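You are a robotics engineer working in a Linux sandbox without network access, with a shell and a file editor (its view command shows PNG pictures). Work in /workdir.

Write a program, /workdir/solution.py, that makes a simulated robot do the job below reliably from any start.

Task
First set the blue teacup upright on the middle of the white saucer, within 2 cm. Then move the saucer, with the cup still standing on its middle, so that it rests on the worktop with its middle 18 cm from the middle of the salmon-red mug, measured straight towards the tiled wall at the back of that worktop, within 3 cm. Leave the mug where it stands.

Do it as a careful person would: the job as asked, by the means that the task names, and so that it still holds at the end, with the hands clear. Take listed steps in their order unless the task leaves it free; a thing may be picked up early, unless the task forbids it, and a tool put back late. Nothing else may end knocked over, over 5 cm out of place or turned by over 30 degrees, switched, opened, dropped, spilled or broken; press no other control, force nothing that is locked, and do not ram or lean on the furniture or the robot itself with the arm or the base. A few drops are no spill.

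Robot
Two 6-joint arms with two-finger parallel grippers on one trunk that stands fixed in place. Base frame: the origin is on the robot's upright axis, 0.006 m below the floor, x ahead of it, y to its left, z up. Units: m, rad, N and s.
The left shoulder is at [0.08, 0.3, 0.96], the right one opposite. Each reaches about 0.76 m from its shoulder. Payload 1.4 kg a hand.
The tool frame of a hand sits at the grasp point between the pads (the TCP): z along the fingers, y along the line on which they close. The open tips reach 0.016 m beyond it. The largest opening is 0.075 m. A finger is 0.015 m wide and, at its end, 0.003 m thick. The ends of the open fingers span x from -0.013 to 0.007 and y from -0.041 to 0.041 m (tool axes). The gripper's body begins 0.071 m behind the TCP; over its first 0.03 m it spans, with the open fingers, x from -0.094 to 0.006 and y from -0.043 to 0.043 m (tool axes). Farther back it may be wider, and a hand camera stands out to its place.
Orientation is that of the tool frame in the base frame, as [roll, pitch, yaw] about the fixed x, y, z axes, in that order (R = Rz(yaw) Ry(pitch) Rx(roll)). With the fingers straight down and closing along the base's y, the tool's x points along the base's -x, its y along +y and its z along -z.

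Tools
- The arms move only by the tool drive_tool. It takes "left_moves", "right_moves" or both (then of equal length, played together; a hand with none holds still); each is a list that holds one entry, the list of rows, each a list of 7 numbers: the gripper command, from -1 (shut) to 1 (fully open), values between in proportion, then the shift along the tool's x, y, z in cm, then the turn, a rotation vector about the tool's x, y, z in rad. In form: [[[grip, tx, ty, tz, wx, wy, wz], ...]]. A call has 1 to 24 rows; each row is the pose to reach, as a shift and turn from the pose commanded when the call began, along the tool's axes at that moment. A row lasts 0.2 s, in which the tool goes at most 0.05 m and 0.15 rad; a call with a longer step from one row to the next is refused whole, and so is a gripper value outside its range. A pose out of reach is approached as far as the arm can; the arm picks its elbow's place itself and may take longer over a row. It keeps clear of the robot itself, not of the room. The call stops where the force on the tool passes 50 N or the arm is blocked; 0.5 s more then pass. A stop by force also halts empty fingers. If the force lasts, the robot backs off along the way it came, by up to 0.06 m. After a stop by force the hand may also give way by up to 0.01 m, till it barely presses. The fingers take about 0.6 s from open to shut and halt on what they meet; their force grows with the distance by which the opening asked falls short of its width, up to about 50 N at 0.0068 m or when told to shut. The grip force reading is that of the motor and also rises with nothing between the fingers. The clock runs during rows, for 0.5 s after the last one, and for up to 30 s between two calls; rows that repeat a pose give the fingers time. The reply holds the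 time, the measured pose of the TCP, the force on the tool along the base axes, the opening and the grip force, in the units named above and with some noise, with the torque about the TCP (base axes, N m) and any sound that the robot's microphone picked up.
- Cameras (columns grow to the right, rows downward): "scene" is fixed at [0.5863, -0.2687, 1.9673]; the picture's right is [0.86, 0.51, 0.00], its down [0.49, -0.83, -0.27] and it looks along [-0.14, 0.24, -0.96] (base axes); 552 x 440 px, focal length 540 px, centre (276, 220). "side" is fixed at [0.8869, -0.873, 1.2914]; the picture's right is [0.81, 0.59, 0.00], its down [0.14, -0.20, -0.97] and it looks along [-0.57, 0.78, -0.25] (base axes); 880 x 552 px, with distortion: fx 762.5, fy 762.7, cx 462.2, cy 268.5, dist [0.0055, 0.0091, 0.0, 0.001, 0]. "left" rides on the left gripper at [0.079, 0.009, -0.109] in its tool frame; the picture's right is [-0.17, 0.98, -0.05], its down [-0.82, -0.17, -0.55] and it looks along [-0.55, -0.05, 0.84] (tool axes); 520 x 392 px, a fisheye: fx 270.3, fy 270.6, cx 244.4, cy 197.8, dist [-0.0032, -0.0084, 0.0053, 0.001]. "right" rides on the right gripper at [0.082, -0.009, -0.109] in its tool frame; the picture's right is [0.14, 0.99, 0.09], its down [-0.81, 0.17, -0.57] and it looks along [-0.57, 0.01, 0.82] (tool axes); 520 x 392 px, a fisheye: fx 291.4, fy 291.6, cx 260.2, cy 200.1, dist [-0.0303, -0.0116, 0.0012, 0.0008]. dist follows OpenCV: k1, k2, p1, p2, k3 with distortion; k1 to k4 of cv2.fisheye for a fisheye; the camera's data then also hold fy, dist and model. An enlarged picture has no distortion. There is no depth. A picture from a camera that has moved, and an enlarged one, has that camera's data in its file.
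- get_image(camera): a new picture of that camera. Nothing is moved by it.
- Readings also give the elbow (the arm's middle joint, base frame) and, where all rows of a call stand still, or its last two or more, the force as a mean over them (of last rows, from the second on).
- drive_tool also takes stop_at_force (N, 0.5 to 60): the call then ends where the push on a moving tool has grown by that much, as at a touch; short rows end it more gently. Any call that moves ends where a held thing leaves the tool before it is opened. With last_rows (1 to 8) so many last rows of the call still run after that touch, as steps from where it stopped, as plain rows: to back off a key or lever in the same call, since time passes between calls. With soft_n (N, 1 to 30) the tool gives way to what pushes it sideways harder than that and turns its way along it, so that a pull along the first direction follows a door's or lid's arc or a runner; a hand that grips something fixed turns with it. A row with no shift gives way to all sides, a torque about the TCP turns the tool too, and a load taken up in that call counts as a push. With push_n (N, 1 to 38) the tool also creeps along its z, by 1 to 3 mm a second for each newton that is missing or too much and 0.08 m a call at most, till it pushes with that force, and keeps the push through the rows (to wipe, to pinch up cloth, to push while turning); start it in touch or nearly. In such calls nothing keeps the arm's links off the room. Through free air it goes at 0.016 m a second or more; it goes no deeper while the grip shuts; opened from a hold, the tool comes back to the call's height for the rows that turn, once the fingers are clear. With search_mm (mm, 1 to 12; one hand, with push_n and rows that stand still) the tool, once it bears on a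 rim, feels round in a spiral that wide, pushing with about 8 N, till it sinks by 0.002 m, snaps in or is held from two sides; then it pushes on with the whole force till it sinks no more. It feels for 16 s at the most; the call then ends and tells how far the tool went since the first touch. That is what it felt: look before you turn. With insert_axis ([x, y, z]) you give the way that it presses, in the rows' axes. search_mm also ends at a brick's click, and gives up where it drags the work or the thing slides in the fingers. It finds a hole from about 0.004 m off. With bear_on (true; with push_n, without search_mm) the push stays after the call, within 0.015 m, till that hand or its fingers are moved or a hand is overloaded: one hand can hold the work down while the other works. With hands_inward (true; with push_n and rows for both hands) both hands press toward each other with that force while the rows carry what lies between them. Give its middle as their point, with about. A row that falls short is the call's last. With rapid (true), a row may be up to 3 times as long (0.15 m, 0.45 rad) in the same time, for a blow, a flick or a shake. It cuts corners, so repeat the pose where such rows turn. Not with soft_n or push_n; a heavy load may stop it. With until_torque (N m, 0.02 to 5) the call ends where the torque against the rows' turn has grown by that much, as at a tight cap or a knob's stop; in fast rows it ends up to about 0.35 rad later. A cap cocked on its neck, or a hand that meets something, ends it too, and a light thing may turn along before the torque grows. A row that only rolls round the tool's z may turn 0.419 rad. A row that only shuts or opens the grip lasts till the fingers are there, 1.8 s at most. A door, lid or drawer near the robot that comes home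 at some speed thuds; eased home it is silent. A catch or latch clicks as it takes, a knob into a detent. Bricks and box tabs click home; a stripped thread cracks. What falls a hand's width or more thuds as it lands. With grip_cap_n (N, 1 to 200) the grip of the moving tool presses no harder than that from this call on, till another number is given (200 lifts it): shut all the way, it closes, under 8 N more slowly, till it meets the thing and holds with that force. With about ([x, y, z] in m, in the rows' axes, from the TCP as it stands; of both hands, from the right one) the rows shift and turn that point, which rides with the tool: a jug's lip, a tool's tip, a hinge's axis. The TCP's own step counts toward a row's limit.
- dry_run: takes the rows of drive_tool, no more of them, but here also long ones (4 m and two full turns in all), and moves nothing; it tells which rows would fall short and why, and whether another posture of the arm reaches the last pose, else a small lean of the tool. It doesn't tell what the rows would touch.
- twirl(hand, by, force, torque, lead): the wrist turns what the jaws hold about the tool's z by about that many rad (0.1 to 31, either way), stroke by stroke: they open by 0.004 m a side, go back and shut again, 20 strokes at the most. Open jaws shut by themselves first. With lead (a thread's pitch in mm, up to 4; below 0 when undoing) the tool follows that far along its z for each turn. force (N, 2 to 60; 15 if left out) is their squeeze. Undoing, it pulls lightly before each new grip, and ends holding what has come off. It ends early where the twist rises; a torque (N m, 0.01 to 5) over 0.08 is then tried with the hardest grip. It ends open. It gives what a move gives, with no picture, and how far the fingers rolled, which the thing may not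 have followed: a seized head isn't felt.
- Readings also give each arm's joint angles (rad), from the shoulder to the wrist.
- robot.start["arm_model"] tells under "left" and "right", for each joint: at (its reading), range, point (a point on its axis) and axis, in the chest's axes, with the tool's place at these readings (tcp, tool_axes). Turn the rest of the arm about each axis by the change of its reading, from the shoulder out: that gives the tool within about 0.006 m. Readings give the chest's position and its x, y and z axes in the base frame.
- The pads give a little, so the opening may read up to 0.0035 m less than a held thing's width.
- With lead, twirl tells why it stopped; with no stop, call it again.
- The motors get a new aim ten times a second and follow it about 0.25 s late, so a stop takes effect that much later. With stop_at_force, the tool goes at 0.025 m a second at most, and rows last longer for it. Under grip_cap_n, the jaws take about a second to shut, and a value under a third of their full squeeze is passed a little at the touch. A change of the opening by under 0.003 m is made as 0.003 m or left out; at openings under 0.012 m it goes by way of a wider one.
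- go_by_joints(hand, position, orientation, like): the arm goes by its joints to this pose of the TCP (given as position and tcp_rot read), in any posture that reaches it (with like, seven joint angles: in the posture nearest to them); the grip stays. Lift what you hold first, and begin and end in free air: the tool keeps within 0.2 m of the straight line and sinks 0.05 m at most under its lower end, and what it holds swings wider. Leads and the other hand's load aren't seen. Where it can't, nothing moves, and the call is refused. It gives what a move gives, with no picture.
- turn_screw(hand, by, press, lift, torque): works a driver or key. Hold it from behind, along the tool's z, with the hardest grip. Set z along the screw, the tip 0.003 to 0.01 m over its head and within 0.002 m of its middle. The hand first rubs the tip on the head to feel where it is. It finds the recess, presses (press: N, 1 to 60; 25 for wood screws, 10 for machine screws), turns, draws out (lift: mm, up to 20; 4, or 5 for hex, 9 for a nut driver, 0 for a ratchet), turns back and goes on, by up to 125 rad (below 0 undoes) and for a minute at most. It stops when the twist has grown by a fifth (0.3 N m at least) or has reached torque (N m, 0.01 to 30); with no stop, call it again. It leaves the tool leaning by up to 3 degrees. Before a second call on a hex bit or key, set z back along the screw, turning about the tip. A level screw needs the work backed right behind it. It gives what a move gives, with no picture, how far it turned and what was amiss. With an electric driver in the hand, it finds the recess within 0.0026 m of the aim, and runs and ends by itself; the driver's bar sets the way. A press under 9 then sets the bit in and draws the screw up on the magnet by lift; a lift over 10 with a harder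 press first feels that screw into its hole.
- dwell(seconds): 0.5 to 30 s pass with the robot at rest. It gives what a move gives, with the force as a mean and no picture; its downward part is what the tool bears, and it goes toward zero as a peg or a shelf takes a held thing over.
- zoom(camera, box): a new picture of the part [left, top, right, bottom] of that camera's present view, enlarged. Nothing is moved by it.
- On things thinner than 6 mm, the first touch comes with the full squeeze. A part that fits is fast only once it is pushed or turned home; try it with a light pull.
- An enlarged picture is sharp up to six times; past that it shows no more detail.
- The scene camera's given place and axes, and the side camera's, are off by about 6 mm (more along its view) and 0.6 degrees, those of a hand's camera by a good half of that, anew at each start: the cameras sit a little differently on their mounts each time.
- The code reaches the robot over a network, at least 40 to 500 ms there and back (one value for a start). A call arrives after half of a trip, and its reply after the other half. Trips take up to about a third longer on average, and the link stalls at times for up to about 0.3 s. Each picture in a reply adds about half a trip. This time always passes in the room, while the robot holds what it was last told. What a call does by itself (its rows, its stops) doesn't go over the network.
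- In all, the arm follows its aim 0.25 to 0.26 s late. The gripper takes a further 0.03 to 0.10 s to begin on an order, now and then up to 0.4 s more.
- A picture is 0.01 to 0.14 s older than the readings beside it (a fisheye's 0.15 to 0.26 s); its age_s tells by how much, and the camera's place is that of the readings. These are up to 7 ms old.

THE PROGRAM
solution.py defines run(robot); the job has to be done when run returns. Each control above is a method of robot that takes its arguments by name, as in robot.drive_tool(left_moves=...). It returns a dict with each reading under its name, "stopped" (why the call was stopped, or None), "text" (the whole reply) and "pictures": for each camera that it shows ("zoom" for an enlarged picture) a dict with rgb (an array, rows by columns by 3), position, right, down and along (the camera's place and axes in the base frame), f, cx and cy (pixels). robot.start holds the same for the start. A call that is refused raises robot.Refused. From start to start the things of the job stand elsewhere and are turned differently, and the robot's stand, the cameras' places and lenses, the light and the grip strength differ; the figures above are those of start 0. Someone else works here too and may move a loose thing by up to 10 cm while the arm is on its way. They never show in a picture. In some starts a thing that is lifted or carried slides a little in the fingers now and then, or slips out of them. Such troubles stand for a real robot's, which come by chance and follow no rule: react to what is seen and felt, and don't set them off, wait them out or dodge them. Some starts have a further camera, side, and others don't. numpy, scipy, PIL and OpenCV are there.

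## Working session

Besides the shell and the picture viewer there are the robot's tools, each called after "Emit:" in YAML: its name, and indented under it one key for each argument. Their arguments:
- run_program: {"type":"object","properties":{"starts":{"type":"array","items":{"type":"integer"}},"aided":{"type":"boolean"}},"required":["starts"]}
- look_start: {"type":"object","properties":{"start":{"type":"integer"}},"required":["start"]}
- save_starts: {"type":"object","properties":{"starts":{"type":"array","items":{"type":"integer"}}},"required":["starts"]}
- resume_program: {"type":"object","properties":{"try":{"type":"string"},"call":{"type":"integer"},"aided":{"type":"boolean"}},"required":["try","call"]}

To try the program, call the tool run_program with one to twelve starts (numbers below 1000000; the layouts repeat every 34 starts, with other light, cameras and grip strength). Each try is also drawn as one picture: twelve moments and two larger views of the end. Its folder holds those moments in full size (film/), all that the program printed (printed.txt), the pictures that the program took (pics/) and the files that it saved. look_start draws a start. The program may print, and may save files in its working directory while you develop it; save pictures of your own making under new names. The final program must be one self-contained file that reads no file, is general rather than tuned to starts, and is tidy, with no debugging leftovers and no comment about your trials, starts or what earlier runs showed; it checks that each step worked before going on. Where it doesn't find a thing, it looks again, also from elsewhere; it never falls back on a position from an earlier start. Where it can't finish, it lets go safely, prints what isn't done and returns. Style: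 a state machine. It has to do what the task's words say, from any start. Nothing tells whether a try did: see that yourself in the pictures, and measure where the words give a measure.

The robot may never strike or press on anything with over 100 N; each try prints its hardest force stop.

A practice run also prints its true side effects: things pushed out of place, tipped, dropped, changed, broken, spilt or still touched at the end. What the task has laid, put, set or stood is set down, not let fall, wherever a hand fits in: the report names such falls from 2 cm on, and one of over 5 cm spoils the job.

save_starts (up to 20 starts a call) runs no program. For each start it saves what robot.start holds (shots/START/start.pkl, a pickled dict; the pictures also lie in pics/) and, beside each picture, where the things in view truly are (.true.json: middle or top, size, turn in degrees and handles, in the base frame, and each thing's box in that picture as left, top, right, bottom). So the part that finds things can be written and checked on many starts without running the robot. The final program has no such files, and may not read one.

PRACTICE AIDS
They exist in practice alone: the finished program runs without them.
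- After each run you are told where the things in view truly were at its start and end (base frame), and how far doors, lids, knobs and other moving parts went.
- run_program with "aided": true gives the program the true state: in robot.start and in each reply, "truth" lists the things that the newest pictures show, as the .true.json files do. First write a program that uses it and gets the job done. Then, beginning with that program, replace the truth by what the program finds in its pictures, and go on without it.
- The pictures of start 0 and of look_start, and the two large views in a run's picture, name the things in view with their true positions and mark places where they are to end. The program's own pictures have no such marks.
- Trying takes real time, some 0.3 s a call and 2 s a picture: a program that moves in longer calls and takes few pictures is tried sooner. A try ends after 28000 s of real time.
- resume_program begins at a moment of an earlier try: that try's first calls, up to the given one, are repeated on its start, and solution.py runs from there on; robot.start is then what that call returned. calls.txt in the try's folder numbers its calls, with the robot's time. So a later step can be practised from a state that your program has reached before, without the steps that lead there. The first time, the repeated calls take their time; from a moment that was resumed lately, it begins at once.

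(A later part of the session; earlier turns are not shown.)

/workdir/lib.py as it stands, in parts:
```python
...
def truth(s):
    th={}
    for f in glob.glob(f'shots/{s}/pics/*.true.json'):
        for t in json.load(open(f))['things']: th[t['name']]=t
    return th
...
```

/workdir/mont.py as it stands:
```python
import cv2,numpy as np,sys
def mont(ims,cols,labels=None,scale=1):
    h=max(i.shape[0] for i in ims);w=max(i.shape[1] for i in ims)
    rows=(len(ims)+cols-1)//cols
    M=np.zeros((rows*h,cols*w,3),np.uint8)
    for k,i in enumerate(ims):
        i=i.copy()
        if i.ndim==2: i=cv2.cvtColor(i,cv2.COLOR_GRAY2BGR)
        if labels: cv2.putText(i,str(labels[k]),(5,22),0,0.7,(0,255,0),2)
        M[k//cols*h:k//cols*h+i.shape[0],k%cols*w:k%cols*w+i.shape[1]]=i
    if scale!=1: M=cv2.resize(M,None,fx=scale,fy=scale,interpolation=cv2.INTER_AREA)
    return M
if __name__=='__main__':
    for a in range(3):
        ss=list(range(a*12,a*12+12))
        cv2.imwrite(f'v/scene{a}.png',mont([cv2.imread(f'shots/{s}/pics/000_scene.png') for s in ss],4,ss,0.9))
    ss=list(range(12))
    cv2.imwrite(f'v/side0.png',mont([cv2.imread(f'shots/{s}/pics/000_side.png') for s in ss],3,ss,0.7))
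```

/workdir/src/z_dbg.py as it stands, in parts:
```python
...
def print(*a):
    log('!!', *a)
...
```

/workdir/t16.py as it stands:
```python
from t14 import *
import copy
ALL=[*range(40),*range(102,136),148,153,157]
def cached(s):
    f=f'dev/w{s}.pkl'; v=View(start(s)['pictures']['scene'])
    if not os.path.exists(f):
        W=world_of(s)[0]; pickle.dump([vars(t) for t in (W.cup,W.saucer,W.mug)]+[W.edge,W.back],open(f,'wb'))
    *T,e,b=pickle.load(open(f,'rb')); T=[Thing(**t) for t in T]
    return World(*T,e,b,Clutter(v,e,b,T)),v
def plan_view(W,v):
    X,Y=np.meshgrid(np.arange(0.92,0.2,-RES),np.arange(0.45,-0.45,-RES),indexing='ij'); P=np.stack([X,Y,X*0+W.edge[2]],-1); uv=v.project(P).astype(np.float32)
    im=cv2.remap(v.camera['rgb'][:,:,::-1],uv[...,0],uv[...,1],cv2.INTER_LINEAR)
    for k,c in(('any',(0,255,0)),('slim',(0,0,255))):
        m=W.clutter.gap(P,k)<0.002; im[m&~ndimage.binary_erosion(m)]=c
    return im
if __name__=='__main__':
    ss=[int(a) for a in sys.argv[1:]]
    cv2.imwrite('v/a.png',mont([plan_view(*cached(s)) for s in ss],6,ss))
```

```bash
cd /workdir && cat src/a_vision.py src/b_arm.py src/z_dbg.py mk.sh
```

```text
"""Set the teacup on the saucer, then slide the saucer to its place behind the mug."""
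from dataclasses import dataclass, field, replace

import cv2
import numpy as np
from scipy import ndimage, sparse
from scipy.sparse.csgraph import dijkstra
from scipy.spatial.transform import Rotation

# ---------------------------------------------------------------- geometry

UP = np.array([0.0, 0.0, 1.0])


def length(v):
    return np.linalg.norm(v, axis=-1)


def unit(v):
    return v / (length(v)[..., None] + 1e-12)


def flat(v):
    return v * [1, 1, 0]


def heading(angle):
    angle = np.asarray(angle, float)
    return np.stack([np.cos(angle), np.sin(angle), 0 * angle], -1)


def bearing(v):
    return np.arctan2(v[..., 1], v[..., 0])


def around(count):
    return heading(np.arange(count) * 2 * np.pi / count)


def turn(vector):
    return Rotation.from_rotvec(vector).as_matrix()


def turn_between(a, b):
    normal = np.cross(a, b)
    return turn(unit(normal) * np.arctan2(length(normal), a @ b))


def grid(centre, halves, step):
    ticks = [np.arange(-round(h / step), round(h / step) + 1) * step for h in halves]
    return centre + np.stack(np.meshgrid(*ticks, indexing='ij'), -1).reshape(-1, 3)


# ---------------------------------------------------------------- seeing the crockery

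RIM = {'saucer': (0.0745, 0.0185), 'cup': (0.0415, 0.062), 'mug': (0.038, 0.095)}  # radius, height
WALL = {'cup': np.array([[0.0235, 0.007], [0.0305, 0.0145], [0.0365, 0.0235],
                         [0.0403, 0.034], [0.0418, 0.045], [0.0428, 0.060]]),
        'mug': np.array([[0.039, 0.01], [0.039, 0.09]])}
HANDLE = {'cup': (0.05, 0.065, 0.05), 'mug': (0.06, 0.074, 0.06)}  # from radius, to radius, height
RIM_LAYER = {'saucer': 'light', 'cup': 'not blue', 'mug': 'not red'}
GLAZE = {'cup': 'blue', 'mug': 'red'}
WELL_HEIGHT, CUP_FOOT = 0.006, 0.022


@dataclass
class Thing:
    """A piece of crockery: the middle of its foot, its axis, and how much of its outline was seen."""
    kind: str
    foot: np.ndarray
    axis: np.ndarray = field(default_factory=UP.copy)
    scale: float = 1.0
    match: float = 0.0
    handle: np.ndarray = None

    @property
    def lean(self):
        return turn_between(UP, self.axis)

    @property
    def tilt(self):
        return np.arccos(min(1.0, self.axis[2]))

    @property
    def mouth(self):
        return self.foot + self.scale * RIM[self.kind][1] * self.axis

    def place(self, points):
        return self.foot + self.scale * points @ self.lean.T


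def cup_on(saucer):
    return Thing('cup', saucer.foot + WELL_HEIGHT * saucer.axis, saucer.axis)


def cup_skin():
    wall = np.r_[[[CUP_FOOT, 0]], WALL['cup']]
    return (around(24)[:, None] * wall[:, :1] + UP * wall[:, 1:]).reshape(-1, 3)


class View:
    """A picture with its camera model and its colour layers, all on a log scale."""

    def __init__(self, picture, name=None):
        self.camera, self.name = picture, name
        self.eye = np.array(picture['position'], float)
        self.axes = np.array([picture[k] for k in ('right', 'down', 'along')], float)
        rgb = cv2.GaussianBlur(picture['rgb'].astype(np.float32), (0, 0), 0.7)
        r, g, b = np.log(rgb + 14).transpose(2, 0, 1)
        self.layers = {'light': g - np.percentile(g, 15), 'not blue': 1.7 * r - b, 'not red': 1.5 * g - 0.7 * r,
                       'blue': b - r - np.median(b - r), 'red': r - g - np.median(r - g)}
        self.layers['free'] = np.ones(r.shape, np.float32)
        self.size = np.array(r.shape[::-1])

    def ignore(self, cup):
        """Leave out the part of the picture that this cup covers."""
        pixels = self.project(cup.place(cup_skin() * [1.08, 1.08, 1.06])).clip(-1e4, 1e4).astype(np.int32)
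        cv2.fillConvexPoly(self.layers['free'], cv2.convexHull(pixels), 0)

    def project(self, points):
        x, y, z = np.moveaxis((points - self.eye) @ self.axes.T, -1, 0)
        c = self.camera
        if c.get('model') == 'fisheye':
            r = np.hypot(x, y) + 1e-9
            angle = np.arctan2(r, z)
            k = angle * np.polyval([*c['dist'][::-1], 1], np.minimum(angle, 1.3) ** 2) / r
        else:
            k = 1 / np.maximum(z, 1e-6)
        return np.stack([c['cx'] + c['f'] * x * k, c['cy'] + c.get('fy', c['f']) * y * k], -1) - 0.5

    def pixels_per_metre(self, point):
        return self.camera['f'] / length(point - self.eye)

    def shows(self, pixels):
        return ((pixels >= 0) & (pixels <= self.size - 1)).all(-1) & (self.sample('free', pixels) > 0.5)

    def sample(self, layer, pixels):
        where = [pixels[..., 1], pixels[..., 0]]
        return ndimage.map_coordinates(self.layers[layer], where, order=1, mode='nearest')


def outline(thing, eye):
    """The edges seen from eye, in the thing's own axes: (points, tangents, outward normals, layer)."""
    radius, height = RIM[thing.kind]
    out = around(72)
    edges = [(out * radius + UP * height, np.cross(UP, out), out, RIM_LAYER[thing.kind])]
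    if thing.kind in WALL:
        wall, eye = WALL[thing.kind], (eye - thing.foot) @ thing.lean
        z = np.linspace(wall[0, 1] + 0.002, wall[-1, 1] - 0.002, 16)
        r = np.interp(z, wall[:, 1], wall[:, 0])
        slope = np.gradient(r, z)
        cosine = (r + (eye[2] - z) * slope) / (length(flat(eye)) + 1e-9)
        seen = np.abs(cosine) < 0.95
        half = np.arccos(cosine[seen])
        z, r, slope = (np.tile(v[seen], 2)[:, None] for v in (z, r, slope))
        out = heading(bearing(eye) + np.r_[half, -half])
        points, normal = out * r + UP * z, unit(out - UP * slope)
        edges.append((points, unit(np.cross(normal, points - eye)), normal, GLAZE[thing.kind]))
    return edges


def contrast(view, thing, feet, gap, parts=2):
    """How well the thing's outline would stand out at each of these places, up to 1."""
    steps = []
    for points, _, out, layer in outline(thing, view.eye)[:parts]:
        inner, outer = (view.project(feet[:, None] + thing.place(points + s * out)[::2] - thing.foot)
                        for s in (-gap, gap))
        step = np.clip(view.sample(layer, inner) - view.sample(layer, outer), -0.2, 0.4) / 0.4
        steps.append(step * view.shows(inner))
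    return np.concatenate(steps, 1).mean(1)


def fit(view, guess, shift=0.05, rise=0.05, lean=0.1, growth=1e-5):
    """Pull a guess onto the edges near it; shift, rise, lean and growth say how far it may be wrong."""
    def posed(v):
        axis = guess.lean @ turn([v[3], v[4], 0])[:, 2]
        return replace(guess, foot=guess.foot + v[:3], axis=axis, scale=guess.scale + v[5])

    def miss(v):
        return ((view.project(posed(v).place(points)) - edge) * normal).sum(1)

    v = np.zeros(6)
    prior = 1 / np.square([shift, shift, rise, lean, lean, growth])
    density = view.pixels_per_metre(guess.foot)
    blur = max(0.6, 0.0005 * density)
    for share in (1, 0.7, 0.5, 0.35):
        points, edge, normal, good = edges_near(view, posed(v), max(2.0, 0.006 * share * density) + 1)
        for width in (4, 3, 2, 1.5, 1, 1):
            error = miss(v)
            slopes = np.stack([(miss(v + d) - error) / 1e-5 for d in np.eye(6) * 1e-5], 1)
            weight = good / (1 + (error / (blur * width * (0.6 + share))) ** 2) ** 2 / (2 * blur) ** 2
            v = v - np.linalg.solve(slopes.T @ (slopes * weight[:, None]) + np.diag(prior),
                                    slopes.T @ (weight * error) + prior * v)
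    return replace(posed(v), match=float((good & (np.abs(miss(v)) < 1.5 * blur)).mean()))


def edges_near(view, thing, reach):
    """For each outline point, the strongest edge within reach pixels across the outline."""
    steps = np.linspace(-reach, reach, 41)
    found = []
    for points, along, out, layer in outline(thing, view.eye):
        pixels, ahead, outside = (view.project(thing.place(points + 1e-4 * d)) for d in (0, along, out))
        normal = unit(ahead - pixels)[:, ::-1] * [1, -1]
        normal *= np.sign(((outside - pixels) * normal).sum(1))[:, None]
        inner, outer = (view.sample(layer, pixels[:, None] + (steps[:, None] + s) * normal[:, None])
                        for s in (-1.2, 1.2))
        best = (inner - outer).argmax(1)
        good = ((inner - outer).max(1) > 0.08) & (best > 0) & (best < len(steps) - 1) & view.shows(pixels)
        found.append((points, pixels + steps[best, None] * normal, normal, good))
    return [np.concatenate(column) for column in zip(*found)]


def glaze(view, thing, layer):
    """The strongest colour just outside the rim, and its direction: that of the handle."""
    inner, outer, height = HANDLE[thing.kind]
    out = around(60)
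    spokes = out[:, None] * np.linspace(inner, outer, 4)[:, None] + UP * height
    strength = view.sample(layer, view.project(thing.place(spokes))).mean(1)
    return strength.max(), thing.lean @ out[strength.argmax()]


def likeness(view, thing):
    """How well the colours in and around a rim suit its kind, up to 1."""
    radius, height = RIM[thing.kind]
    inside = view.project(thing.place(np.concatenate([around(24) * radius * s + UP * height for s in (0.7, 0.85)])))
    blue, red = view.sample('blue', inside), view.sample('red', inside)
    if thing.kind == 'saucer':
        return np.mean((view.sample('light', inside) > 0.6) & (np.hypot(blue, red) < 0.45))
    own, other = (glaze(view, thing, layer)[0] for layer in ('blue', 'red')[::1 if thing.kind == 'cup' else -1])
    return np.clip(own / 0.25, 0, 1) - 0.5 * (other > own + 0.1) - 1.5 * np.mean(blue > 0.3)


def search(view, guesses, feet):
    """Rims of the right colour, like one of the guesses and at one of these feet: (score, thing), the best first."""
    kind = guesses[0].kind
    coloured = view.layers[GLAZE[kind]] > 0.15 if kind in GLAZE else view.layers['light'] > 0.6
    promising = ndimage.maximum_filter(coloured, int(0.16 * view.pixels_per_metre(feet.mean(0))))
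    found = []
    for guess in guesses:
        pixels = view.project(feet + guess.mouth)
        places = feet[ndimage.map_coordinates(promising, pixels.T[::-1], order=0)] + guess.foot
        score = contrast(view, guess, places, 0.003, parts=1)
        for _ in range(min(12, len(places))):
            thing = replace(guess, foot=places[score.argmax()])
            found.append((score.max() + 0.5 * likeness(view, thing), thing))
            score[length(places - thing.foot) < 0.04] = -1
    found.sort(key=lambda pair: -pair[0])
    return found


def borne_out(view, thing):
    """The fitted thing, now with its handle, if its outline and its colours are right; else None."""
    if thing.match < 0.5 or likeness(view, thing) < 0.3:
        return None
    return replace(thing, handle=glaze(view, thing, GLAZE[thing.kind])[1]) if thing.kind in GLAZE else thing


def locate(view, guess, halves, lean=0.1, **doubts):
    """Fit a thing that lies within halves of the guess."""
    fits = []
    for sway in (0 * UP, *(lean * around(6))):
        thing = replace(guess, axis=turn(sway) @ guess.axis)
        for span, step, gap in ((halves, 0.005, 0.004), (np.minimum(halves, 0.008), 0.002, 0.002)):
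            feet = grid(thing.foot, span, step)
            thing.foot = feet[contrast(view, thing, feet, gap).argmax()]
        fits.append(fit(view, thing, lean=lean, **doubts))
        if fits[-1].match > 0.6:
            break
    return max(fits, key=lambda thing: thing.match)


# ---------------------------------------------------------------- seeing the worktop

def colours(view, pixels, tint):
    return np.stack([view.sample('light', pixels), tint * view.sample('blue', pixels),
                     3 * view.sample('red', pixels)], -1)


def front_edge(view, nearest):
    """The worktop's front edge, before the nearest thing: (a point on it, the way to the wall, its clarity)."""
    angles = np.radians(np.arange(-20, 20.1, 0.25))
    depths = np.arange(0.24, max(0.3, nearest[0] - 0.03), 0.0015)
    points = depths[:, None] * heading(0) + nearest[2] * UP
    scores = []
    for angle in angles:
        pixels = view.project(points[:, None] + np.arange(-0.5, 0.5, 0.008)[:, None] * heading(angle + np.pi / 2))
        seen, colour = view.shows(pixels), colours(view, pixels, 3)
        step = length(ndimage.uniform_filter1d(colour[2:] - colour[:-2], 7, axis=1))
        score = (np.sqrt(step) * seen[2:] * seen[:-2]).mean(1)
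        scores.append(score - ndimage.uniform_filter1d(score, 15))
    a, d = np.unravel_index(np.argmax(scores * np.exp(6 * depths[1:-1])), np.shape(scores))
    return points[d + 1], heading(angles[a]), scores[a][d]


def solid(mask):
    return ndimage.binary_fill_holes(ndimage.binary_closing(mask, iterations=3))


def off_colour(view, pixels, top):
    """Where the colour is not that of the bare worktop round about."""
    colour = colours(view, pixels, 2)
    usual = np.median(colour[top], 0)
    odd = length(colour - usual) > 0.35
    for _ in range(6):
        bare = (top & ~ndimage.binary_dilation(odd))[..., None] * 1.0
        ground = ((ndimage.gaussian_filter(colour * bare, (10, 10, 0)) + 0.01 * usual)
                  / (ndimage.gaussian_filter(bare, (10, 10, 0)) + 0.01))
        odd = ndimage.gaussian_filter(np.minimum(length(colour - ground), 0.5), 1.2) > 0.23
    return top & odd


def sharp_lines(view, pixels, top):
    """Where there is finer detail than on the bare worktop, which gives away glass and dark things."""
    light = view.layers['light']
    view.layers['detail'] = np.sqrt(ndimage.gaussian_filter((light - ndimage.gaussian_filter(light, 1.6)) ** 2, 2))
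    detail = view.sample('detail', pixels)
    return top & (detail > max(0.045, 1.8 * np.median(detail[top])))


class Clutter:
    """Maps of the worktop: 'any' other thing, 'slim' ones (likely to stand tall), and what stays 'unseen'."""
    CELL = 0.004
    TALLEST, BROAD = 0.32, 0.082

    def __init__(self, view, edge, back, things):
        self.eye, self.edge, self.back = view.eye, edge, back
        cells = grid(np.array([0.6, 0, edge[2]]), (0.4, 0.6, 0), self.CELL).reshape(201, 301, 3)
        self.corner = cells[0, 0]
        pixels = view.project(cells)
        shown = view.shows(pixels)
        top = shown & ((cells - edge) @ back > 0.012)
        apart = np.ones_like(top)
        for thing in things:
            for centre in np.linspace(2 * thing.foot - thing.mouth, thing.mouth, 7):  # with its mirror image
                apart &= length(cells - self.shadow(centre)) > max(RIM[thing.kind][0] + 0.014, 0.062)
                if thing.kind in HANDLE:
                    apart &= length(cells - self.shadow(centre + 0.055 * thing.handle)) > 0.04
        lined = ndimage.binary_erosion(solid(sharp_lines(view, pixels, top) & apart), iterations=2)
        taken = ndimage.binary_opening(solid(off_colour(view, pixels, top)) & apart | lined, iterations=3)
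        self.gaps = {'unseen': self.distance(~shown), 'not bare': self.distance(taken | ~top | ~apart)}
        broad = self.distance(self.gaps['not bare'] < -self.BROAD) < self.BROAD + 0.01
        slim = ndimage.binary_opening(taken & ~broad, iterations=4)
        for kind, mask in (('any', taken), ('slim', slim)):
            cut_off = ~shown & (self.distance(mask & (self.gaps['unseen'] < 0.015)) < 0.08)
            self.gaps[kind] = np.maximum(self.distance(mask | cut_off), -0.02)

    def distance(self, mask):
        if not mask.any():
            return np.ones(mask.shape)
        return (ndimage.distance_transform_edt(~mask) - ndimage.distance_transform_edt(mask)) * self.CELL

    def shadow(self, points):
        return self.eye + (points - self.eye) * ((self.eye[2] - self.edge[2]) / (self.eye[2] - points[..., 2:]))

    def gap(self, points, kind='any'):
        """How far the points are at least from whatever may stand there."""
        gaps = [ndimage.map_coordinates(self.gaps[name], np.moveaxis((p - self.corner) / self.CELL, -1, 0)[:2],
                                        order=1, mode='nearest')
                for name, p in ((kind, points), ('not bare', self.shadow(points)))]
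        beyond = points - self.edge
        return np.max([*gaps, -beyond @ self.back, beyond[..., 2] - self.TALLEST], 0)


# ---------------------------------------------------------------- the arms
# A posture is (swing, shoulder, elbow, wrist pitch, wrist yaw, roll); a path is an array of postures.

SHOULDER = {'right': np.array([0.06, -0.3, 0.96]), 'left': np.array([0.06, 0.3, 0.96])}
HUB, UPPER_ARM, FOREARM, WRIST, FOREARM_BEND = 0.02, 0.264, 0.2523, 0.074, 0.2402
TOOL = np.array([0.044, 0.0, 0.1663])
LOWEST = np.array([-2.0, -1.5, 0.26, -1.525, -1.5, -2.04])
HIGHEST = np.array([2.0, 2.0, 2.79, 1.525, 1.5, 2.04])
SPARE = np.array([0.9, 0.1, 0.1, 0.035, 0.2, 0.06])
FRICTION = np.array([0.003, 0.011, 0.006, 0.006, 0.005, 0.005])  # rad that a joint stays behind
STIFFNESS = np.array([80, 80, 80, 10, 10, 10])  # N m / rad
THINNEST = {'cup': 0.0012, 'saucer': 0.0002}  # the least that the opening reads with a rim in the jaws
FOLDED = np.array([0.0, -0.66, 1.82, 1.22, 0.0, 0.0])
LOOKOUT = {'right': np.array([0.5, -0.36, 0.9, 1.48, 0.0, 0.0]), 'left': np.array([-0.5, -0.36, 0.9, 1.48, 0.0, 0.0])}


class Setback(Exception):
    """A step has not gone as it should."""


def forward(hand, posture):
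    """The tool's place and axes, and the places of elbow and wrist."""
    swing, shoulder, elbow, pitch, yaw, roll = np.asarray(posture).T
    out, dip = heading(swing), shoulder + elbow + FOREARM_BEND + pitch

    def link(angle):
        return np.sin(angle)[..., None] * out + np.cos(angle)[..., None] * UP

    axes = (Rotation.from_euler('ZY', np.stack([swing, dip], -1))
            * Rotation.from_euler('XZ', np.stack([yaw, roll], -1))).as_matrix()
    at_elbow = SHOULDER[hand] + HUB * out + UPPER_ARM * link(shoulder)
    at_wrist = at_elbow + FOREARM * link(shoulder + elbow)
    return at_wrist + WRIST * link(dip) + axes @ TOOL, axes, at_elbow, at_wrist


def inverse(hand, place, axes):
    """The elbow-up posture for a tool pose; the arm comes out straight where it is too short."""
    x, z = axes[..., 0], axes[..., 2]
    root = place - axes @ TOOL - SHOULDER[hand]
    swing = bearing(root)
    out, across = heading(swing), heading(swing + np.pi / 2)
    dip = np.arctan2((z * out).sum(-1), z[..., 2]) % (2 * np.pi)
    level_x = np.cos(dip)[..., None] * out - np.sin(dip)[..., None] * UP
    roll = np.arctan2((x * np.cross(z, level_x)).sum(-1), (x * level_x).sum(-1))
    ahead, above = length(flat(root)) - WRIST * np.sin(dip) - HUB, root[..., 2] - WRIST * np.cos(dip)
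    cosine = (ahead ** 2 + above ** 2 - UPPER_ARM ** 2 - FOREARM ** 2) / (2 * UPPER_ARM * FOREARM)
    elbow = np.arccos(np.clip(cosine, -1, 1))
    shoulder = np.arctan2(ahead, above) - np.arctan2(FOREARM * np.sin(elbow), UPPER_ARM + FOREARM * np.cos(elbow))
    return np.stack([swing, shoulder, elbow, dip - shoulder - elbow - FOREARM_BEND,
                     -np.arcsin(np.clip((z * across).sum(-1), -1, 1)), roll], -1)


def reachable(postures):
    return ((postures > LOWEST + SPARE) & (postures < HIGHEST - SPARE)).all(-1)


def within_limits(postures):
    """The nearest postures that the joints allow; a straight elbow is bent without lowering the wrist."""
    bend = np.maximum(LOWEST[2] - postures[..., 2:3], 0)
    return np.clip(postures + bend * [0, -0.49, 1, -0.51, 0, 0], LOWEST, HIGHEST)


def shifted(hand, posture, shift):
    place, axes = forward(hand, posture)[:2]
    return within_limits(inverse(hand, place + shift, axes))


def raised(hand, postures, rise):
    """The postures with the tool higher by rise, by the shoulder alone."""
    lever = length(flat(forward(hand, postures)[0] - SHOULDER[hand])) - HUB
    return postures - np.multiply.outer(rise / lever, np.eye(6)[1])


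def subdivide(hand, path, step):
    """The path after its first posture, in steps no longer than step for the tool."""
    pieces = []
    for a, b in zip(path[:-1], path[1:]):
        places, axes = forward(hand, np.linspace(a, b, 9))[:2]
        turns = Rotation.from_matrix(axes[1:] @ axes[:-1].transpose(0, 2, 1)).magnitude()
        count = 8 * max(length(np.diff(places, axis=0)).max() / step, turns.max() / min(0.13, 5 * step))
        pieces.append(np.linspace(a, b, int(count) + 2)[1:])
    return np.concatenate(pieces)


class Arm:
    """One arm, driven with allowance for the friction in its joints and their give under a load."""

    def __init__(self, robot, hand):
        self.robot, self.hand = robot, hand
        self.note(robot.start)
        self.aim, self.grip, self.load, self.folded = (self.place, self.axes), self.opening, 0.0, False

    def note(self, reply):
        self.place = np.array(reply[self.hand + '_position'])
        self.axes = Rotation.from_euler('xyz', reply[self.hand + '_tcp_rot']).as_matrix()
        self.posture = inverse(self.hand, self.place, self.axes)
        self.opening = reply[self.hand + '_opening']

    def holds(self, kind):
        return THINNEST[kind] < self.opening < 0.014

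    def play(self, places, axes, grips, **options):
        self.folded = False
        for first in range(0, len(places), 24):
            part = slice(first, first + 24)
            origin, frame = self.aim
            rows = np.c_[np.clip(grips[part] / 0.0375 - 1, -1, 1), 100 * (places[part] - origin) @ frame,
                         Rotation.from_matrix(frame.T @ axes[part]).as_rotvec()]
            reply = self.robot.drive_tool(**{self.hand + '_moves': [rows.tolist()]}, **options)
            self.note(reply)
            if reply['stopped'] or 'out of reach' in reply['text']:
                self.aim = self.place, self.axes
                raise Setback(reply['stopped'] or 'a pose was out of reach')
            self.aim = places[part][-1], axes[part][-1]

    def levers(self, posture):
        """How far a held thing rises for each joint's turn."""
        places, axes = forward(self.hand, posture + 1e-4 * np.eye(7, 6))[:2]
        heights = places[:, 2] + 0.03 * axes[:, 2, 2]
        return (heights[:6] - heights[6]) / 1e-4

    def follow(self, path, step=0.035, opening=None, gently=False):
        """Go through the postures and come to rest, while the jaws go to the given opening."""
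        path = within_limits(np.array(path))
        aims = path + FRICTION * np.clip(np.diff([self.posture, *path], axis=0) / 0.004, -1, 1)
        aims += [self.load * self.levers(posture) / STIFFNESS for posture in path]
        aims = subdivide(self.hand, [inverse(self.hand, *self.aim), *within_limits(aims)], step)
        if gently:
            aims = aims[np.round((len(aims) - 1) * np.sin(np.linspace(0.1, np.pi / 2, 22)) ** 2).astype(int)]
        grips = np.full(len(aims) + 2, self.grip)
        if opening is not None:
            grips, self.grip = np.linspace(max(self.opening, 0.013), opening, len(grips)), opening
        self.play(*forward(self.hand, np.r_[aims, aims[[-1, -1]]])[:2], grips)

    def settle(self, path, step=0.01, tries=2):
        """Follow the path, then make up for any sag by learning the load."""
        self.follow(path, step)
        end = within_limits(path[-1])
        for _ in range(tries):
            sag = forward(self.hand, end)[0][2] - self.place[2]
            if abs(sag) < 0.004:
                break
            self.load = np.clip(self.load + sag / np.sum(self.levers(end) ** 2 / STIFFNESS), -1.5, 7)
            self.follow([end], 0.008)

    def shut(self, force):
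        """Close the jaws where the hand is; the opening tells afterwards what they hold."""
        self.grip = 0.0
        try:
            self.play(self.aim[0][None], self.aim[1][None], np.zeros(1), grip_cap_n=force)
        except Setback:
            pass

    def fold(self):
        """Go up and to the resting posture before the worktop, which also renews the commanded pose."""
        place, axes = forward(self.hand, FOLDED)[:2]
        rise = place[2] - 0.02 - self.place[2]
        if rise > 0.02:
            self.follow([shifted(self.hand, self.posture, share * rise * UP) for share in (0.25, 0.5, 0.75, 1)])
        like = np.array([0, FOLDED[1], 0, FOLDED[2] + FOREARM_BEND, FOLDED[3], np.pi / 2, 0])
        try:
            self.note(self.robot.go_by_joints(hand=self.hand, position=place.tolist(), like=like.tolist(),
                                              orientation=Rotation.from_matrix(axes).as_euler('xyz').tolist()))
            self.aim = (place, axes) if length(self.place - place) < 0.03 else (self.place, self.axes)
        except self.robot.Refused:
            self.follow([FOLDED])
        self.load, self.folded = 0.0, True


# ======== development wrapper: logging only
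import builtins, traceback, time
np.set_printoptions(precision=3, suppress=True, linewidth=200)
_log = open('log.txt', 'w')
def log(*a): builtins.print(*a, file=_log, flush=True)
def print(*a):
    log('!!', *a)
mm = lambda v: np.round(np.asarray(v) * 1000).astype(int)
TR = {}
def _body(t):
    y = np.radians(t['yaw']); o = 0.013 if t['name'] == 'teacup' else (t['size'][0] - t['size'][1]) / 2 * (t['name'] == 'mug')
    return np.array(t['centre']) - o * heading(y)
def _tr():
    return ' '.join(f"{n[0].upper()}{mm(_body(TR[n]))}y{TR[n]['yaw']:.0f}t{TR[n]['tilt']}" for n in ('teacup', 'saucer') if n in TR)
class _Robot:
    def __init__(s, r): s.r = r; s.start = r.start; s.Refused = r.Refused; s.n = 0; s.clock = 0
    def __getattr__(s, k):
        def call(**kw):
            s.n += 1
            rep = getattr(s.r, k)(**kw)
            s.clock = rep.get('clock', s.clock)
            for t in rep.get('truth') or []: TR[t['name']] = t
            extra = [l for l in rep['text'].split('\n') if k == 'drive_tool' and not l.startswith(('left_', 'right_', 'chest', 'clock')) and 'allow a turn' not in l]
            if extra: log('     TEXT', str(extra)[:200])
            return rep
        return call
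def _wrap(owner, name, after):
    f = owner[name] if isinstance(owner, dict) else getattr(owner, name)
    def g(*a, **k):
        r = f(*a, **k); after(r, *a, **k); return r
    g.__name__ = name
    owner.__setitem__(name, g) if isinstance(owner, dict) else setattr(owner, name, g)
_wrap(Arm, 'follow', lambda r, s, path, *a, **k: log(f'  {s.robot.n} go {mm(s.place)} err{mm(s.place - forward(s.hand, np.array(path[-1]))[0])} b{np.degrees(np.arccos(-s.axes[2, 2])):.0f} e{s.posture[2]:.2f} L{s.load:.1f} o{s.opening}', _tr()))
_wrap(Arm, 'shut', lambda r, s, f: log(f'  {s.robot.n} shut{f} {mm(s.place)} o{s.opening}', _tr()))
import sys
def _fitlog(r, *a, **k):
    if sys._getframe(2).f_code.co_name != 'locate': log(f'  {_R.n} fit {r.kind} {mm(r.foot)} ax{np.degrees(np.arcsin(r.axis[:2])).round(0)} s{r.scale:.3f} m{r.match:.2f}')
_wrap(globals(), 'fit', _fitlog); _wrap(globals(), 'locate', _fitlog)
_wrap(globals(), 'search', lambda r, v, g, h: log(f'  {_R.n} search {g[0].kind}', [(round(float(a), 2), mm(b.foot[:2]).tolist()) for a, b in r[:3]]))
def _state(name):
    f = getattr(Job, name)
    def g(s):
        log(f'== {name} call {_R.n} t={_R.clock}', (s.arm.hand, s.side, round(float(np.degrees(s.toward)))) if s.arm and name.startswith('pinch') else ''); return f(s)
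    g.__name__ = name; setattr(Job, name, g)
for _n in 'survey reach_for_cup pinch_cup carry_cup place_cup reach_for_saucer pinch_saucer slide_saucer let_go withdraw put_cup_aside'.split(): _state(_n)
#HOOK
def run(robot):
    global _R
    _R = _Robot(robot)
    try: Job(_R).run()
    except Exception: print('CRASH'); log(traceback.format_exc())
    if TR:
        c, s, m = (_body(TR[n]) for n in ('teacup', 'saucer', 'mug'))
        print(f"END cup {mm((c - s)[:2])} t{TR['teacup']['tilt']} saucer {mm((s - m - 0.18 * heading(np.radians(TR['mug']['yaw'] - 90)))[:2])} t={_R.clock}")
#!/bin/bash
cd /workdir; cat src/a_vision.py src/b_arm.py src/c_plan.py src/d_job.py > solution.py
if [ "$1" != final ]; then if [ -n "$1" ]; then sed "/^#HOOK/r $1" src/z_dbg.py >> solution.py; else cat src/z_dbg.py >> solution.py; fi; fi
python -m py_compile solution.py && wc -l solution.py
```

```bash
cd /workdir && ls runs | tail -30; ls runs/029_start21 runs/029_start21/film; cat runs/029_start21/printed.txt; cat brief.py; cat t17.py
```

```text
024_start8
024_start9
025_start0
025_start10
025_start11
025_start12
025_start13
025_start14
025_start15
025_start16
025_start17
025_start18
025_start19
025_start20
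028_start14
028_start17
028_start19
028_start21
028_start22
028_start24
028_start25
028_start27
029_start21
029_start25
029_start28
029_start29
029_start30
029_start31
029_start32
029_start33
runs/029_start21:
calls.txt
film
film.png
log.txt
pics
printed.txt
solution.py

runs/029_start21/film:
00_0s.png
01_20s.png
02_36s.png
03_64s.png
04_78s.png
05_95s.png
06_112s.png
07_129s.png
08_158s.png
09_191s.png
10_228s.png
11_248s.png
import sys,glob,re
# one line per try: states, match figures
for D in sorted(sum([glob.glob(f'runs/{p}*') for p in sys.argv[1:]],[])):
    o=[];
    for l in open(D+'/log.txt'):
        if l.startswith('== pinch'): o.append('\n   '+l[9]+re.sub(r"[' ]|ight|eft",'',l[l.index('('):].strip()))
        elif l.startswith('== survey'): o.append('|sv')
        elif l.startswith('== carry'): o.append('|ca')
        elif l.startswith('== place'): o.append('|pl')
        elif l.startswith('!!'): o.append('!'+l[3:60].strip().replace('Done: the cup stands on the saucer, and the saucer behind','Done'))
        elif ' fit ' in l:
            w=l.split(); t=w[2][0]+w[-1][2:].lstrip('0')
            if last==(w[0],w[2]): o[-1]=t
            else: o.append(t)
            last=(w[0],w[2]); continue
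        elif 'shut30' in l or 'shut200' in l: o.append(f'{b} '+re.search(r' (o0\S*)',l).group(1))
        elif ' go ' in l: b=re.search(r' (b\d+)',l).group(1)
        last=None
    print(D[5:],*o)
from t16 import *
from multiprocessing import Pool
def true_gap(s,hand,qs,off):
    place,axes,elbow,wrist=forward(hand,qs)
    C=np.concatenate([place[:,None]+HAND_BALLS[:,:3]@axes.transpose(0,2,1),elbow[:,None]+ARM_SHARES[:,None]*(wrist-elbow)[:,None]],1)-off; R=np.r_[HAND_BALLS[:,3],ARM_RADIUS+0*ARM_SHARES]
    return min([((np.maximum(length(flat(C-c))-r,C[...,2]-top)-R).min(),n) for n,(c,r,top) in OB.items()],default=(1,''))
def case(a):
    global OB
    s,k=a; rng=np.random.default_rng(s*10+k); W,v=cached(s); L=layout(s); OB=obstacles(s) if s<34 else obstacles_of(s)
    off=W.saucer.foot-np.r_[L['saucer'],L['z']]
    if k:
        for _ in range(200):
            p=W.cup.foot+rng.uniform(0.06,0.095)*heading(rng.uniform(-np.pi,np.pi))
            if length(p-W.saucer.foot)>0.14 and length(p-W.mug.foot)>0.13 and W.clutter.gap(p[None])[0]>0.06 and length(flat(p-SHOULDER['right']))<0.81: W.cup.foot=p; break
        else: return None
    G=[]; o=f'{s}.{k} '
    try:
        hand,side,toward=choose_cup_grip(W); c,q,toward,lean=plan_pinch(W,hand,side,W.cup,[toward],slack=0.036)
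        hover=shifted(hand,q,0.07*out_of_cup(W.cup,forward(hand,q)[1])+0.01*UP)
        q2=plan_set_down(W,hand,pinched_cup(side),cup_on(W.saucer))[1]
        def add(tag,qs): G.append((*true_gap(s,hand,qs,off),tag))
        tr=lambda tag,q:add(tag,subdivide(hand,np.r_[[FOLDED],plan_transit(W,hand,q)],0.02))
        tr('toCup',hover); add('pinch',q[None]); add('carry',at_height(hand,np.linspace(q,q2,9),pinched_cup(side),W.edge[2]+0.035))
        o+=f'{hand[0]}{side}'; turn_=forward(hand,q2)[1]@forward(hand,q)[1].T
        W.cup=replace(W.cup,foot=W.saucer.foot,handle=heading(bearing(W.cup.handle)+bearing(forward(hand,q2)[1][:,0])-bearing(forward(hand,q)[1][:,0])))
        tr('fromCup',shifted(hand,q2,0.04*UP))
        for n in range(4):
            hand,side,way=plan_slide(W); feet,tw=way[:,:3],way[:,3]
            pl,ax=rim_pinch(W.saucer,tw,SAUCER_RIM_LEAN,side); qs=inverse(hand,pl+feet-feet[0],ax)
            o+=f' | {hand[0]}{side} {np.degrees(tw[0]):.0f}>{np.degrees(tw[-1]):.0f}'+'H'*int(handle_in_the_way(W.cup,tw[0]))
            tr('toS',shifted(hand,qs[0],0.06*UP-0.04*heading(tw[0]))); add('slide',qs); add('pre',shifted(hand,qs[0],-0.03*heading(tw[0]))[None])
            G.append((*min([((length(flat(feet-off-c))-r-0.0745).min(),n) for n,(c,r,top) in OB.items()],default=(1,'')),'saucer'))
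            W.saucer=replace(W.saucer,foot=feet[-1]);W.cup=replace(W.cup,foot=W.saucer.foot,handle=heading(bearing(W.cup.handle)+tw[-1]-tw[0]))
            tr('fromS',shifted(hand,qs[-1],off_saucer(tw[-1])[1]))
            if length(flat(feet[-1]-W.goal))<0.021: break
    except Setback as e: o+=' '+str(e); G.append((-1,'none',''))
    return min(G)[0],o+' '+' '.join(f'{t}:{n.split()[-1]}{g*1000:.0f}' for g,n,t in G if g<0.012)
def obstacles_of(s):
    # the same layout seen in other starts, brought into this start's frame
    out={}; L=layout(s)
    for k in ALL:
        if k%34!=s%34: continue
        K=layout(k); R=turn((L['ang']-K['ang'])*UP)
        for n,t in truth(k).items():
            if n in('teacup','saucer','mug') or 'centre' not in t: continue
            c=R@(np.array(t['centre'])-np.r_[K['saucer'],K['z']])+np.r_[L['saucer'],L['z']]
            if c[2]>0.9 and c[0]<1 and abs(c[1])<0.7 and max(t['size'][:2])<0.3 and 'towel' not in n: out[n]=(c,np.mean(t['size'][:2])/2,c[2]+t['size'][2]/2)
    return out
obstacles=obstacles_of
if __name__=='__main__':
    ss=[int(a) for a in sys.argv[1:]] or ALL
    with Pool(2) as p: R=[r for r in p.map(case,[(s,k) for s in ss for k in range(3)],3) if r]
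    for g,o in R:
        if g<0.012 or o.count('|')>1: print(o)
    print(len(R),'cases; touching',sum(g<0 for g,o in R),'under 12 mm',sum(g<0.012 for g,o in R))
```

```bash
cd /workdir && python brief.py 029_start21 | sed -E 's/ [scm]\.(00|[5-9][0-9])//g'; grep -E "^==|!!|TEXT" runs/029_start21/log.txt | head -80; python -c "
from lib import *
for s in (21,123,157):
  for n,t in truth(s).items(): print(s,n,t.get('centre'),t.get('size'),t.get('yaw'))
"
```

```text
029_start21 |sv c.16 
   c(r,-1,35) !pinch_cup: the cup has been moved |sv c.17 
   c(r,1,20) b57 o0.0034 |ca |pl |sv 
   s(r,-1,10) c.46 b67 o0.0016 |sv 
   s(l,-1,-50) b69 o0.0018 s.49 |sv 
   s(r,1,50) c.35 !pinch_saucer: the cup is not where it was |sv 
   s(l,-1,-40) b69 o0.0018 |sv 
   s(l,1,-50) b67 o0.001 s.49 |sv !Done !END cup [-8 -5] t0 saucer [ 24 -53] t=246.6
== survey call 3 t=4.8 
== reach_for_cup call 7 t=4.8 
== pinch_cup call 9 t=15.6 ('right', -1, 35)
!! pinch_cup: the cup has been moved
== withdraw call 10 t=15.6 
== survey call 12 t=21.3 
== reach_for_cup call 16 t=21.3 
== pinch_cup call 18 t=32.2 ('right', 1, 20)
== carry_cup call 26 t=45.4 
== place_cup call 29 t=52.3 
== let_go call 36 t=62.3 
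== withdraw call 38 t=66.0 
== survey call 40 t=70.5 
== reach_for_saucer call 43 t=70.5 
== pinch_saucer call 44 t=78.2 ('right', -1, 10)
== slide_saucer call 53 t=88.8 
== let_go call 61 t=112.0 
== withdraw call 63 t=115.9 
== survey call 65 t=122.0 
== reach_for_saucer call 68 t=122.0 
== pinch_saucer call 70 t=132.6 ('left', -1, -50)
== slide_saucer call 79 t=142.4 
== let_go call 83 t=154.0 
== withdraw call 85 t=157.6 
== survey call 87 t=163.1 
== reach_for_saucer call 90 t=163.1 
== pinch_saucer call 92 t=173.9 ('right', 1, 50)
!! pinch_saucer: the cup is not where it was
== withdraw call 93 t=173.9 
== survey call 95 t=180.7 
== reach_for_saucer call 98 t=180.7 
     TEXT ['heard: thud']
== pinch_saucer call 100 t=190.6 ('left', -1, -40)
== slide_saucer call 109 t=200.3 
== let_go call 111 t=206.1 
== withdraw call 113 t=209.8 
== survey call 115 t=215.1 
== reach_for_saucer call 118 t=215.1 
== pinch_saucer call 119 t=222.5 ('left', 1, -50)
== slide_saucer call 128 t=232.1 
== let_go call 130 t=237.8 
== withdraw call 132 t=241.7 
== survey call 134 t=246.6 
!! Done: the cup stands on the saucer, and the saucer behind the mug.
!! END cup [-8 -5] t0 saucer [ 24 -53] t=246.6
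21 teacup [0.671, -0.026, 0.934] [0.112, 0.086, 0.062] -102.0
21 saucer [0.515, -0.142, 0.913] [0.15, 0.148, 0.02] 89.0
21 deep worktop None [1.24, 0.54] -84.0
21 kitchen roll [0.442, 0.409, 1.021] [0.121, 0.121, 0.235] 173.0
21 bag of flour [0.502, -0.457, 0.997] [0.121, 0.081, 0.188] 164.0
21 top drawer unit drawer [0.591, -0.376, 0.772] None None
21 mug [0.437, 0.203, 0.952] [0.119, 0.08, 0.098] 96.0
21 second drawer unit drawer [0.591, -0.376, 0.628] None None
21 trivet [0.691, -0.234, 0.912] [0.18, 0.18, 0.018] -74.0
21 teaspoon [0.698, -0.433, 0.91] [0.14, 0.029, 0.014] 17.0
21 condiment bottle [0.551, 0.048, 1.02] [0.066, 0.066, 0.233] 19.0
123 teacup [0.671, -0.026, 0.934] [0.112, 0.086, 0.062] -102.0
123 saucer [0.515, -0.142, 0.913] [0.15, 0.148, 0.02] 89.0
123 deep worktop None [1.24, 0.54] -84.0
123 kitchen roll [0.442, 0.409, 1.021] [0.121, 0.121, 0.235] 173.0
123 bag of flour [0.502, -0.457, 0.997] [0.121, 0.081, 0.188] 164.0
123 top drawer unit drawer [0.591, -0.376, 0.772] None None
123 mug [0.437, 0.203, 0.952] [0.119, 0.08, 0.098] 96.0
123 second drawer unit drawer [0.591, -0.376, 0.628] None None
123 trivet [0.691, -0.234, 0.912] [0.18, 0.18, 0.018] -74.0
123 teaspoon [0.698, -0.433, 0.91] [0.14, 0.029, 0.014] 17.0
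123 condiment bottle [0.551, 0.048, 1.02] [0.066, 0.066, 0.233] 19.0
157 teacup [0.671, -0.026, 0.934] [0.112, 0.086, 0.062] -102.0
157 saucer [0.515, -0.142, 0.913] [0.15, 0.148, 0.02] 89.0
157 deep worktop None [1.24, 0.54] -84.0
157 kitchen roll [0.442, 0.409, 1.021] [0.121, 0.121, 0.235] 173.0
157 bag of flour [0.502, -0.457, 0.997] [0.121, 0.081, 0.188] 164.0
157 top drawer unit drawer [0.591, -0.376, 0.772] None None
157 mug [0.437, 0.203, 0.952] [0.119, 0.08, 0.098] 96.0
157 second drawer unit drawer [0.591, -0.376, 0.628] None None
157 trivet [0.691, -0.234, 0.912] [0.18, 0.18, 0.018] -74.0
157 teaspoon [0.698, -0.433, 0.91] [0.14, 0.029, 0.014] 17.0
157 condiment bottle [0.551, 0.048, 1.02] [0.066, 0.066, 0.233] 19.0
```

View /workdir/runs/029_start21/film.png

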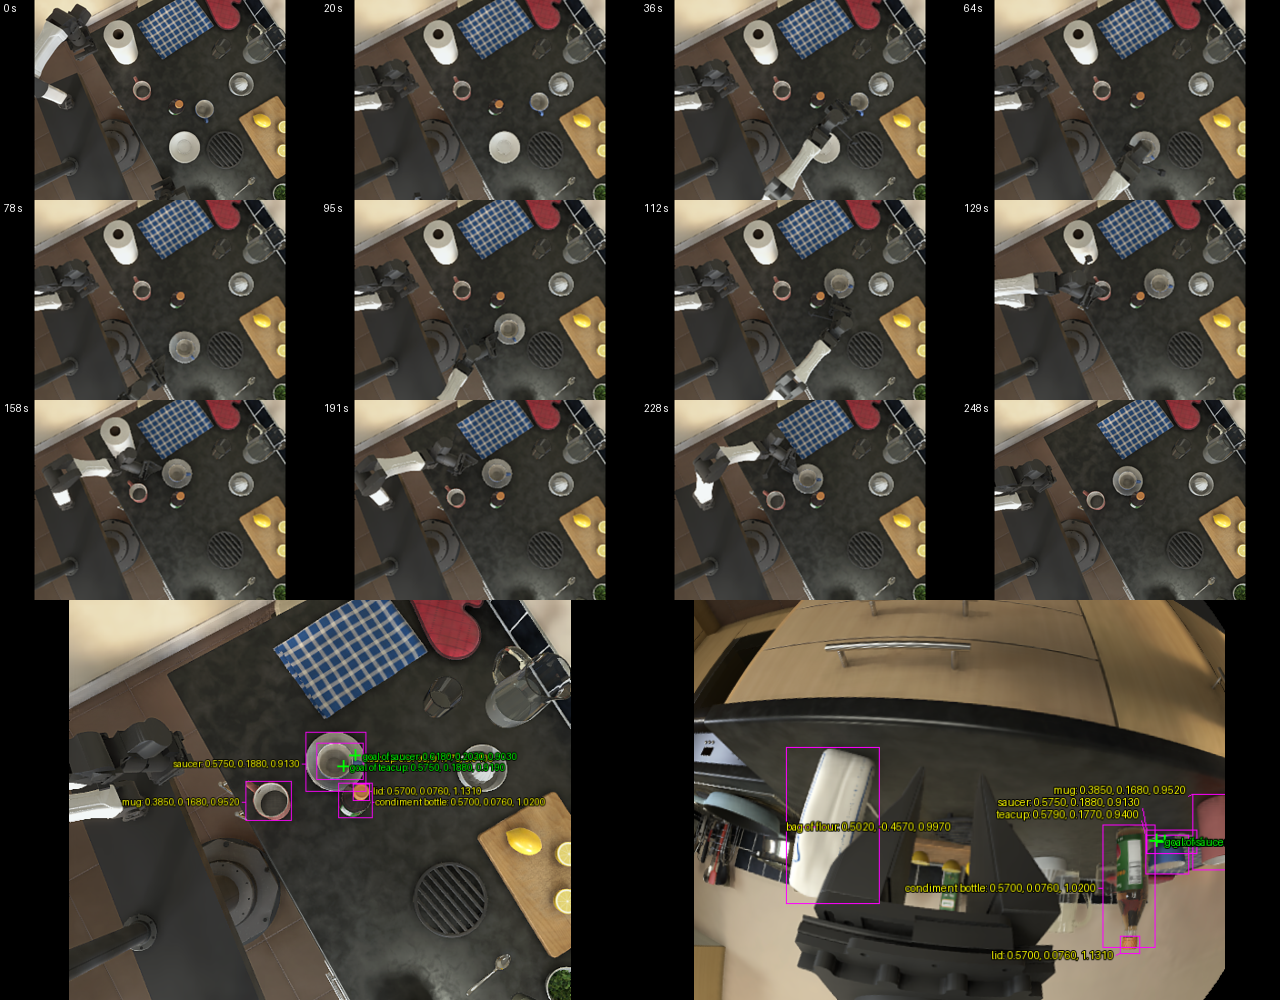

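```bash
cd /workdir && cp -r src dev/src_029 && cat ed.py && cat dev/h1.py && cat kick.py && sed -n '/== pinch_saucer call 44/,/== let_go call 61/p' runs/029_start21/log.txt | cut -c1-170
```

```text
def sub(f,*pairs):
    s=open(f).read()
    for a,b in zip(pairs[::2],pairs[1::2]):
        assert s.count(a)==1,(s.count(a),a)
        s=s.replace(a,b)
    open(f,'w').write(s)
def cut(f,start,end,new):
    s=open(f).read(); i=s.index(start); j=s.index(end,i+1) if end else len(s)
    open(f,'w').write(s[:i]+new+s[j:])
A,B,C,D=['src/'+n+'.py' for n in 'a_vision b_arm c_plan d_job'.split()]
MOST_ROUNDS=9
import glob,re,sys,numpy as np
for D in sorted(sum([glob.glob(f'runs/{p}*') for p in sys.argv[1:]],[])):
    try: L=open(D+'/log.txt').read().split('\n')
    except: continue
    st=None;o=[]
    for l in L:
        if l.startswith('=='):
            p=st; st=l.split()[1]
            if st=='pinch_saucer': o=[l[l.index('('):]]
            if st=='withdraw' and o: print(D[5:],*o); o=[]
        m=re.search(r'T\[(.*?)\]y(\S+)t(\d+) S\[(.*?)\]y(\S+)t(\d+)',l)
        if m and o:
            T,S=[np.array(m.group(i).split(),int) for i in (1,4)]
            s=f"{(T-S)[0]},{(T-S)[1]}t{m.group(6)}"
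            if s!=o[-1].split(':')[-1] or 'shut' in l: o.append(('shut:' if 'shut' in l else st[:2]+':')+s)
== pinch_saucer call 44 t=78.2 ('right', -1, 10)
  45 fit cup [ 513 -143  906] ax[-2.  2.] s1.000 m0.46
  45 fit saucer [ 515 -140  899] ax[-0. -1.] s1.000 m0.62
  46 go [ 415 -152  922] err[0 1 2] b68 e2.57 L0.0 o0.0265 T[ 513 -141  940]y-75t0 S[ 516 -142  913]y89t0
  47 fit saucer [ 514 -140  898] ax[-0. -1.] s1.000 m0.62
  48 go [ 444 -146  922] err[0 1 3] b68 e2.46 L0.0 o0.0265 T[ 513 -141  940]y-75t0 S[ 516 -142  913]y89t0
  49 go [ 444 -147  916] err[-1  1 -3] b67 e2.46 L0.0 o0.0125 T[ 513 -141  941]y-75t0 S[ 516 -142  913]y89t0
  50 shut200 [ 446 -146  920] o0.0016 T[ 506 -138  942]y-76t3 S[ 516 -141  915]y90t3
  51 fit saucer [ 515 -141  901] ax[-3.  1.] s1.000 m0.50
  52 go [ 446 -148  921] err[1 0 2] b66 e2.44 L0.0 o0.0016 T[ 506 -139  941]y-76t1 S[ 515 -141  914]y90t1
  53 fit saucer [ 501 -122  905] ax[ 0. -0.] s1.000 m0.94
  53 fit cup [ 492 -121  912] ax[-0.  0.] s1.013 m1.00
== slide_saucer call 53 t=88.8 
  54 go [505 -64 921] err[ 1 -1  2] b66 e2.05 L0.0 o0.0016 T[566 -69 941]y-86t1 S[575 -72 913]y80t1
  55 fit saucer [561 -53 905] ax[ 0. -0.] s1.000 m0.94
  55 fit cup [552 -52 912] ax[0. 0.] s1.014 m1.00
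  56 go [580 -18 922] err[0 0 2] b66 e1.63 L0.0 o0.0016 T[640 -18 941]y-84t1 S[648 -21 914]y81t1
  57 fit saucer [634  -3 905] ax[-0. -0.] s1.000 m0.93
  57 fit cup [625  -2 912] ax[0. 0.] s1.014 m0.95
  58 go [653   3 924] err[2 1 5] b66 e1.07 L0.0 o0.0016 T[705  40 940]y-50t0 S[714  42 913]y116t0
  59 fit saucer [700  60 905] ax[ 0. -0.] s1.000 m0.92
  59 fit cup [692  56 912] ax[-0.  0.] s1.014 m0.95
  60 go [660  60 926] err[2 0 7] b66 e0.55 L0.0 o0.0016 T[704 108 941]y-36t1 S[713 112 913]y130t1
  61 fit saucer [700 129 905] ax[-0. -0.] s1.000 m0.79
  61 fit cup [692 123 912] ax[-0.  0.] s1.015 m0.93
== let_go call 61 t=112.0 
```

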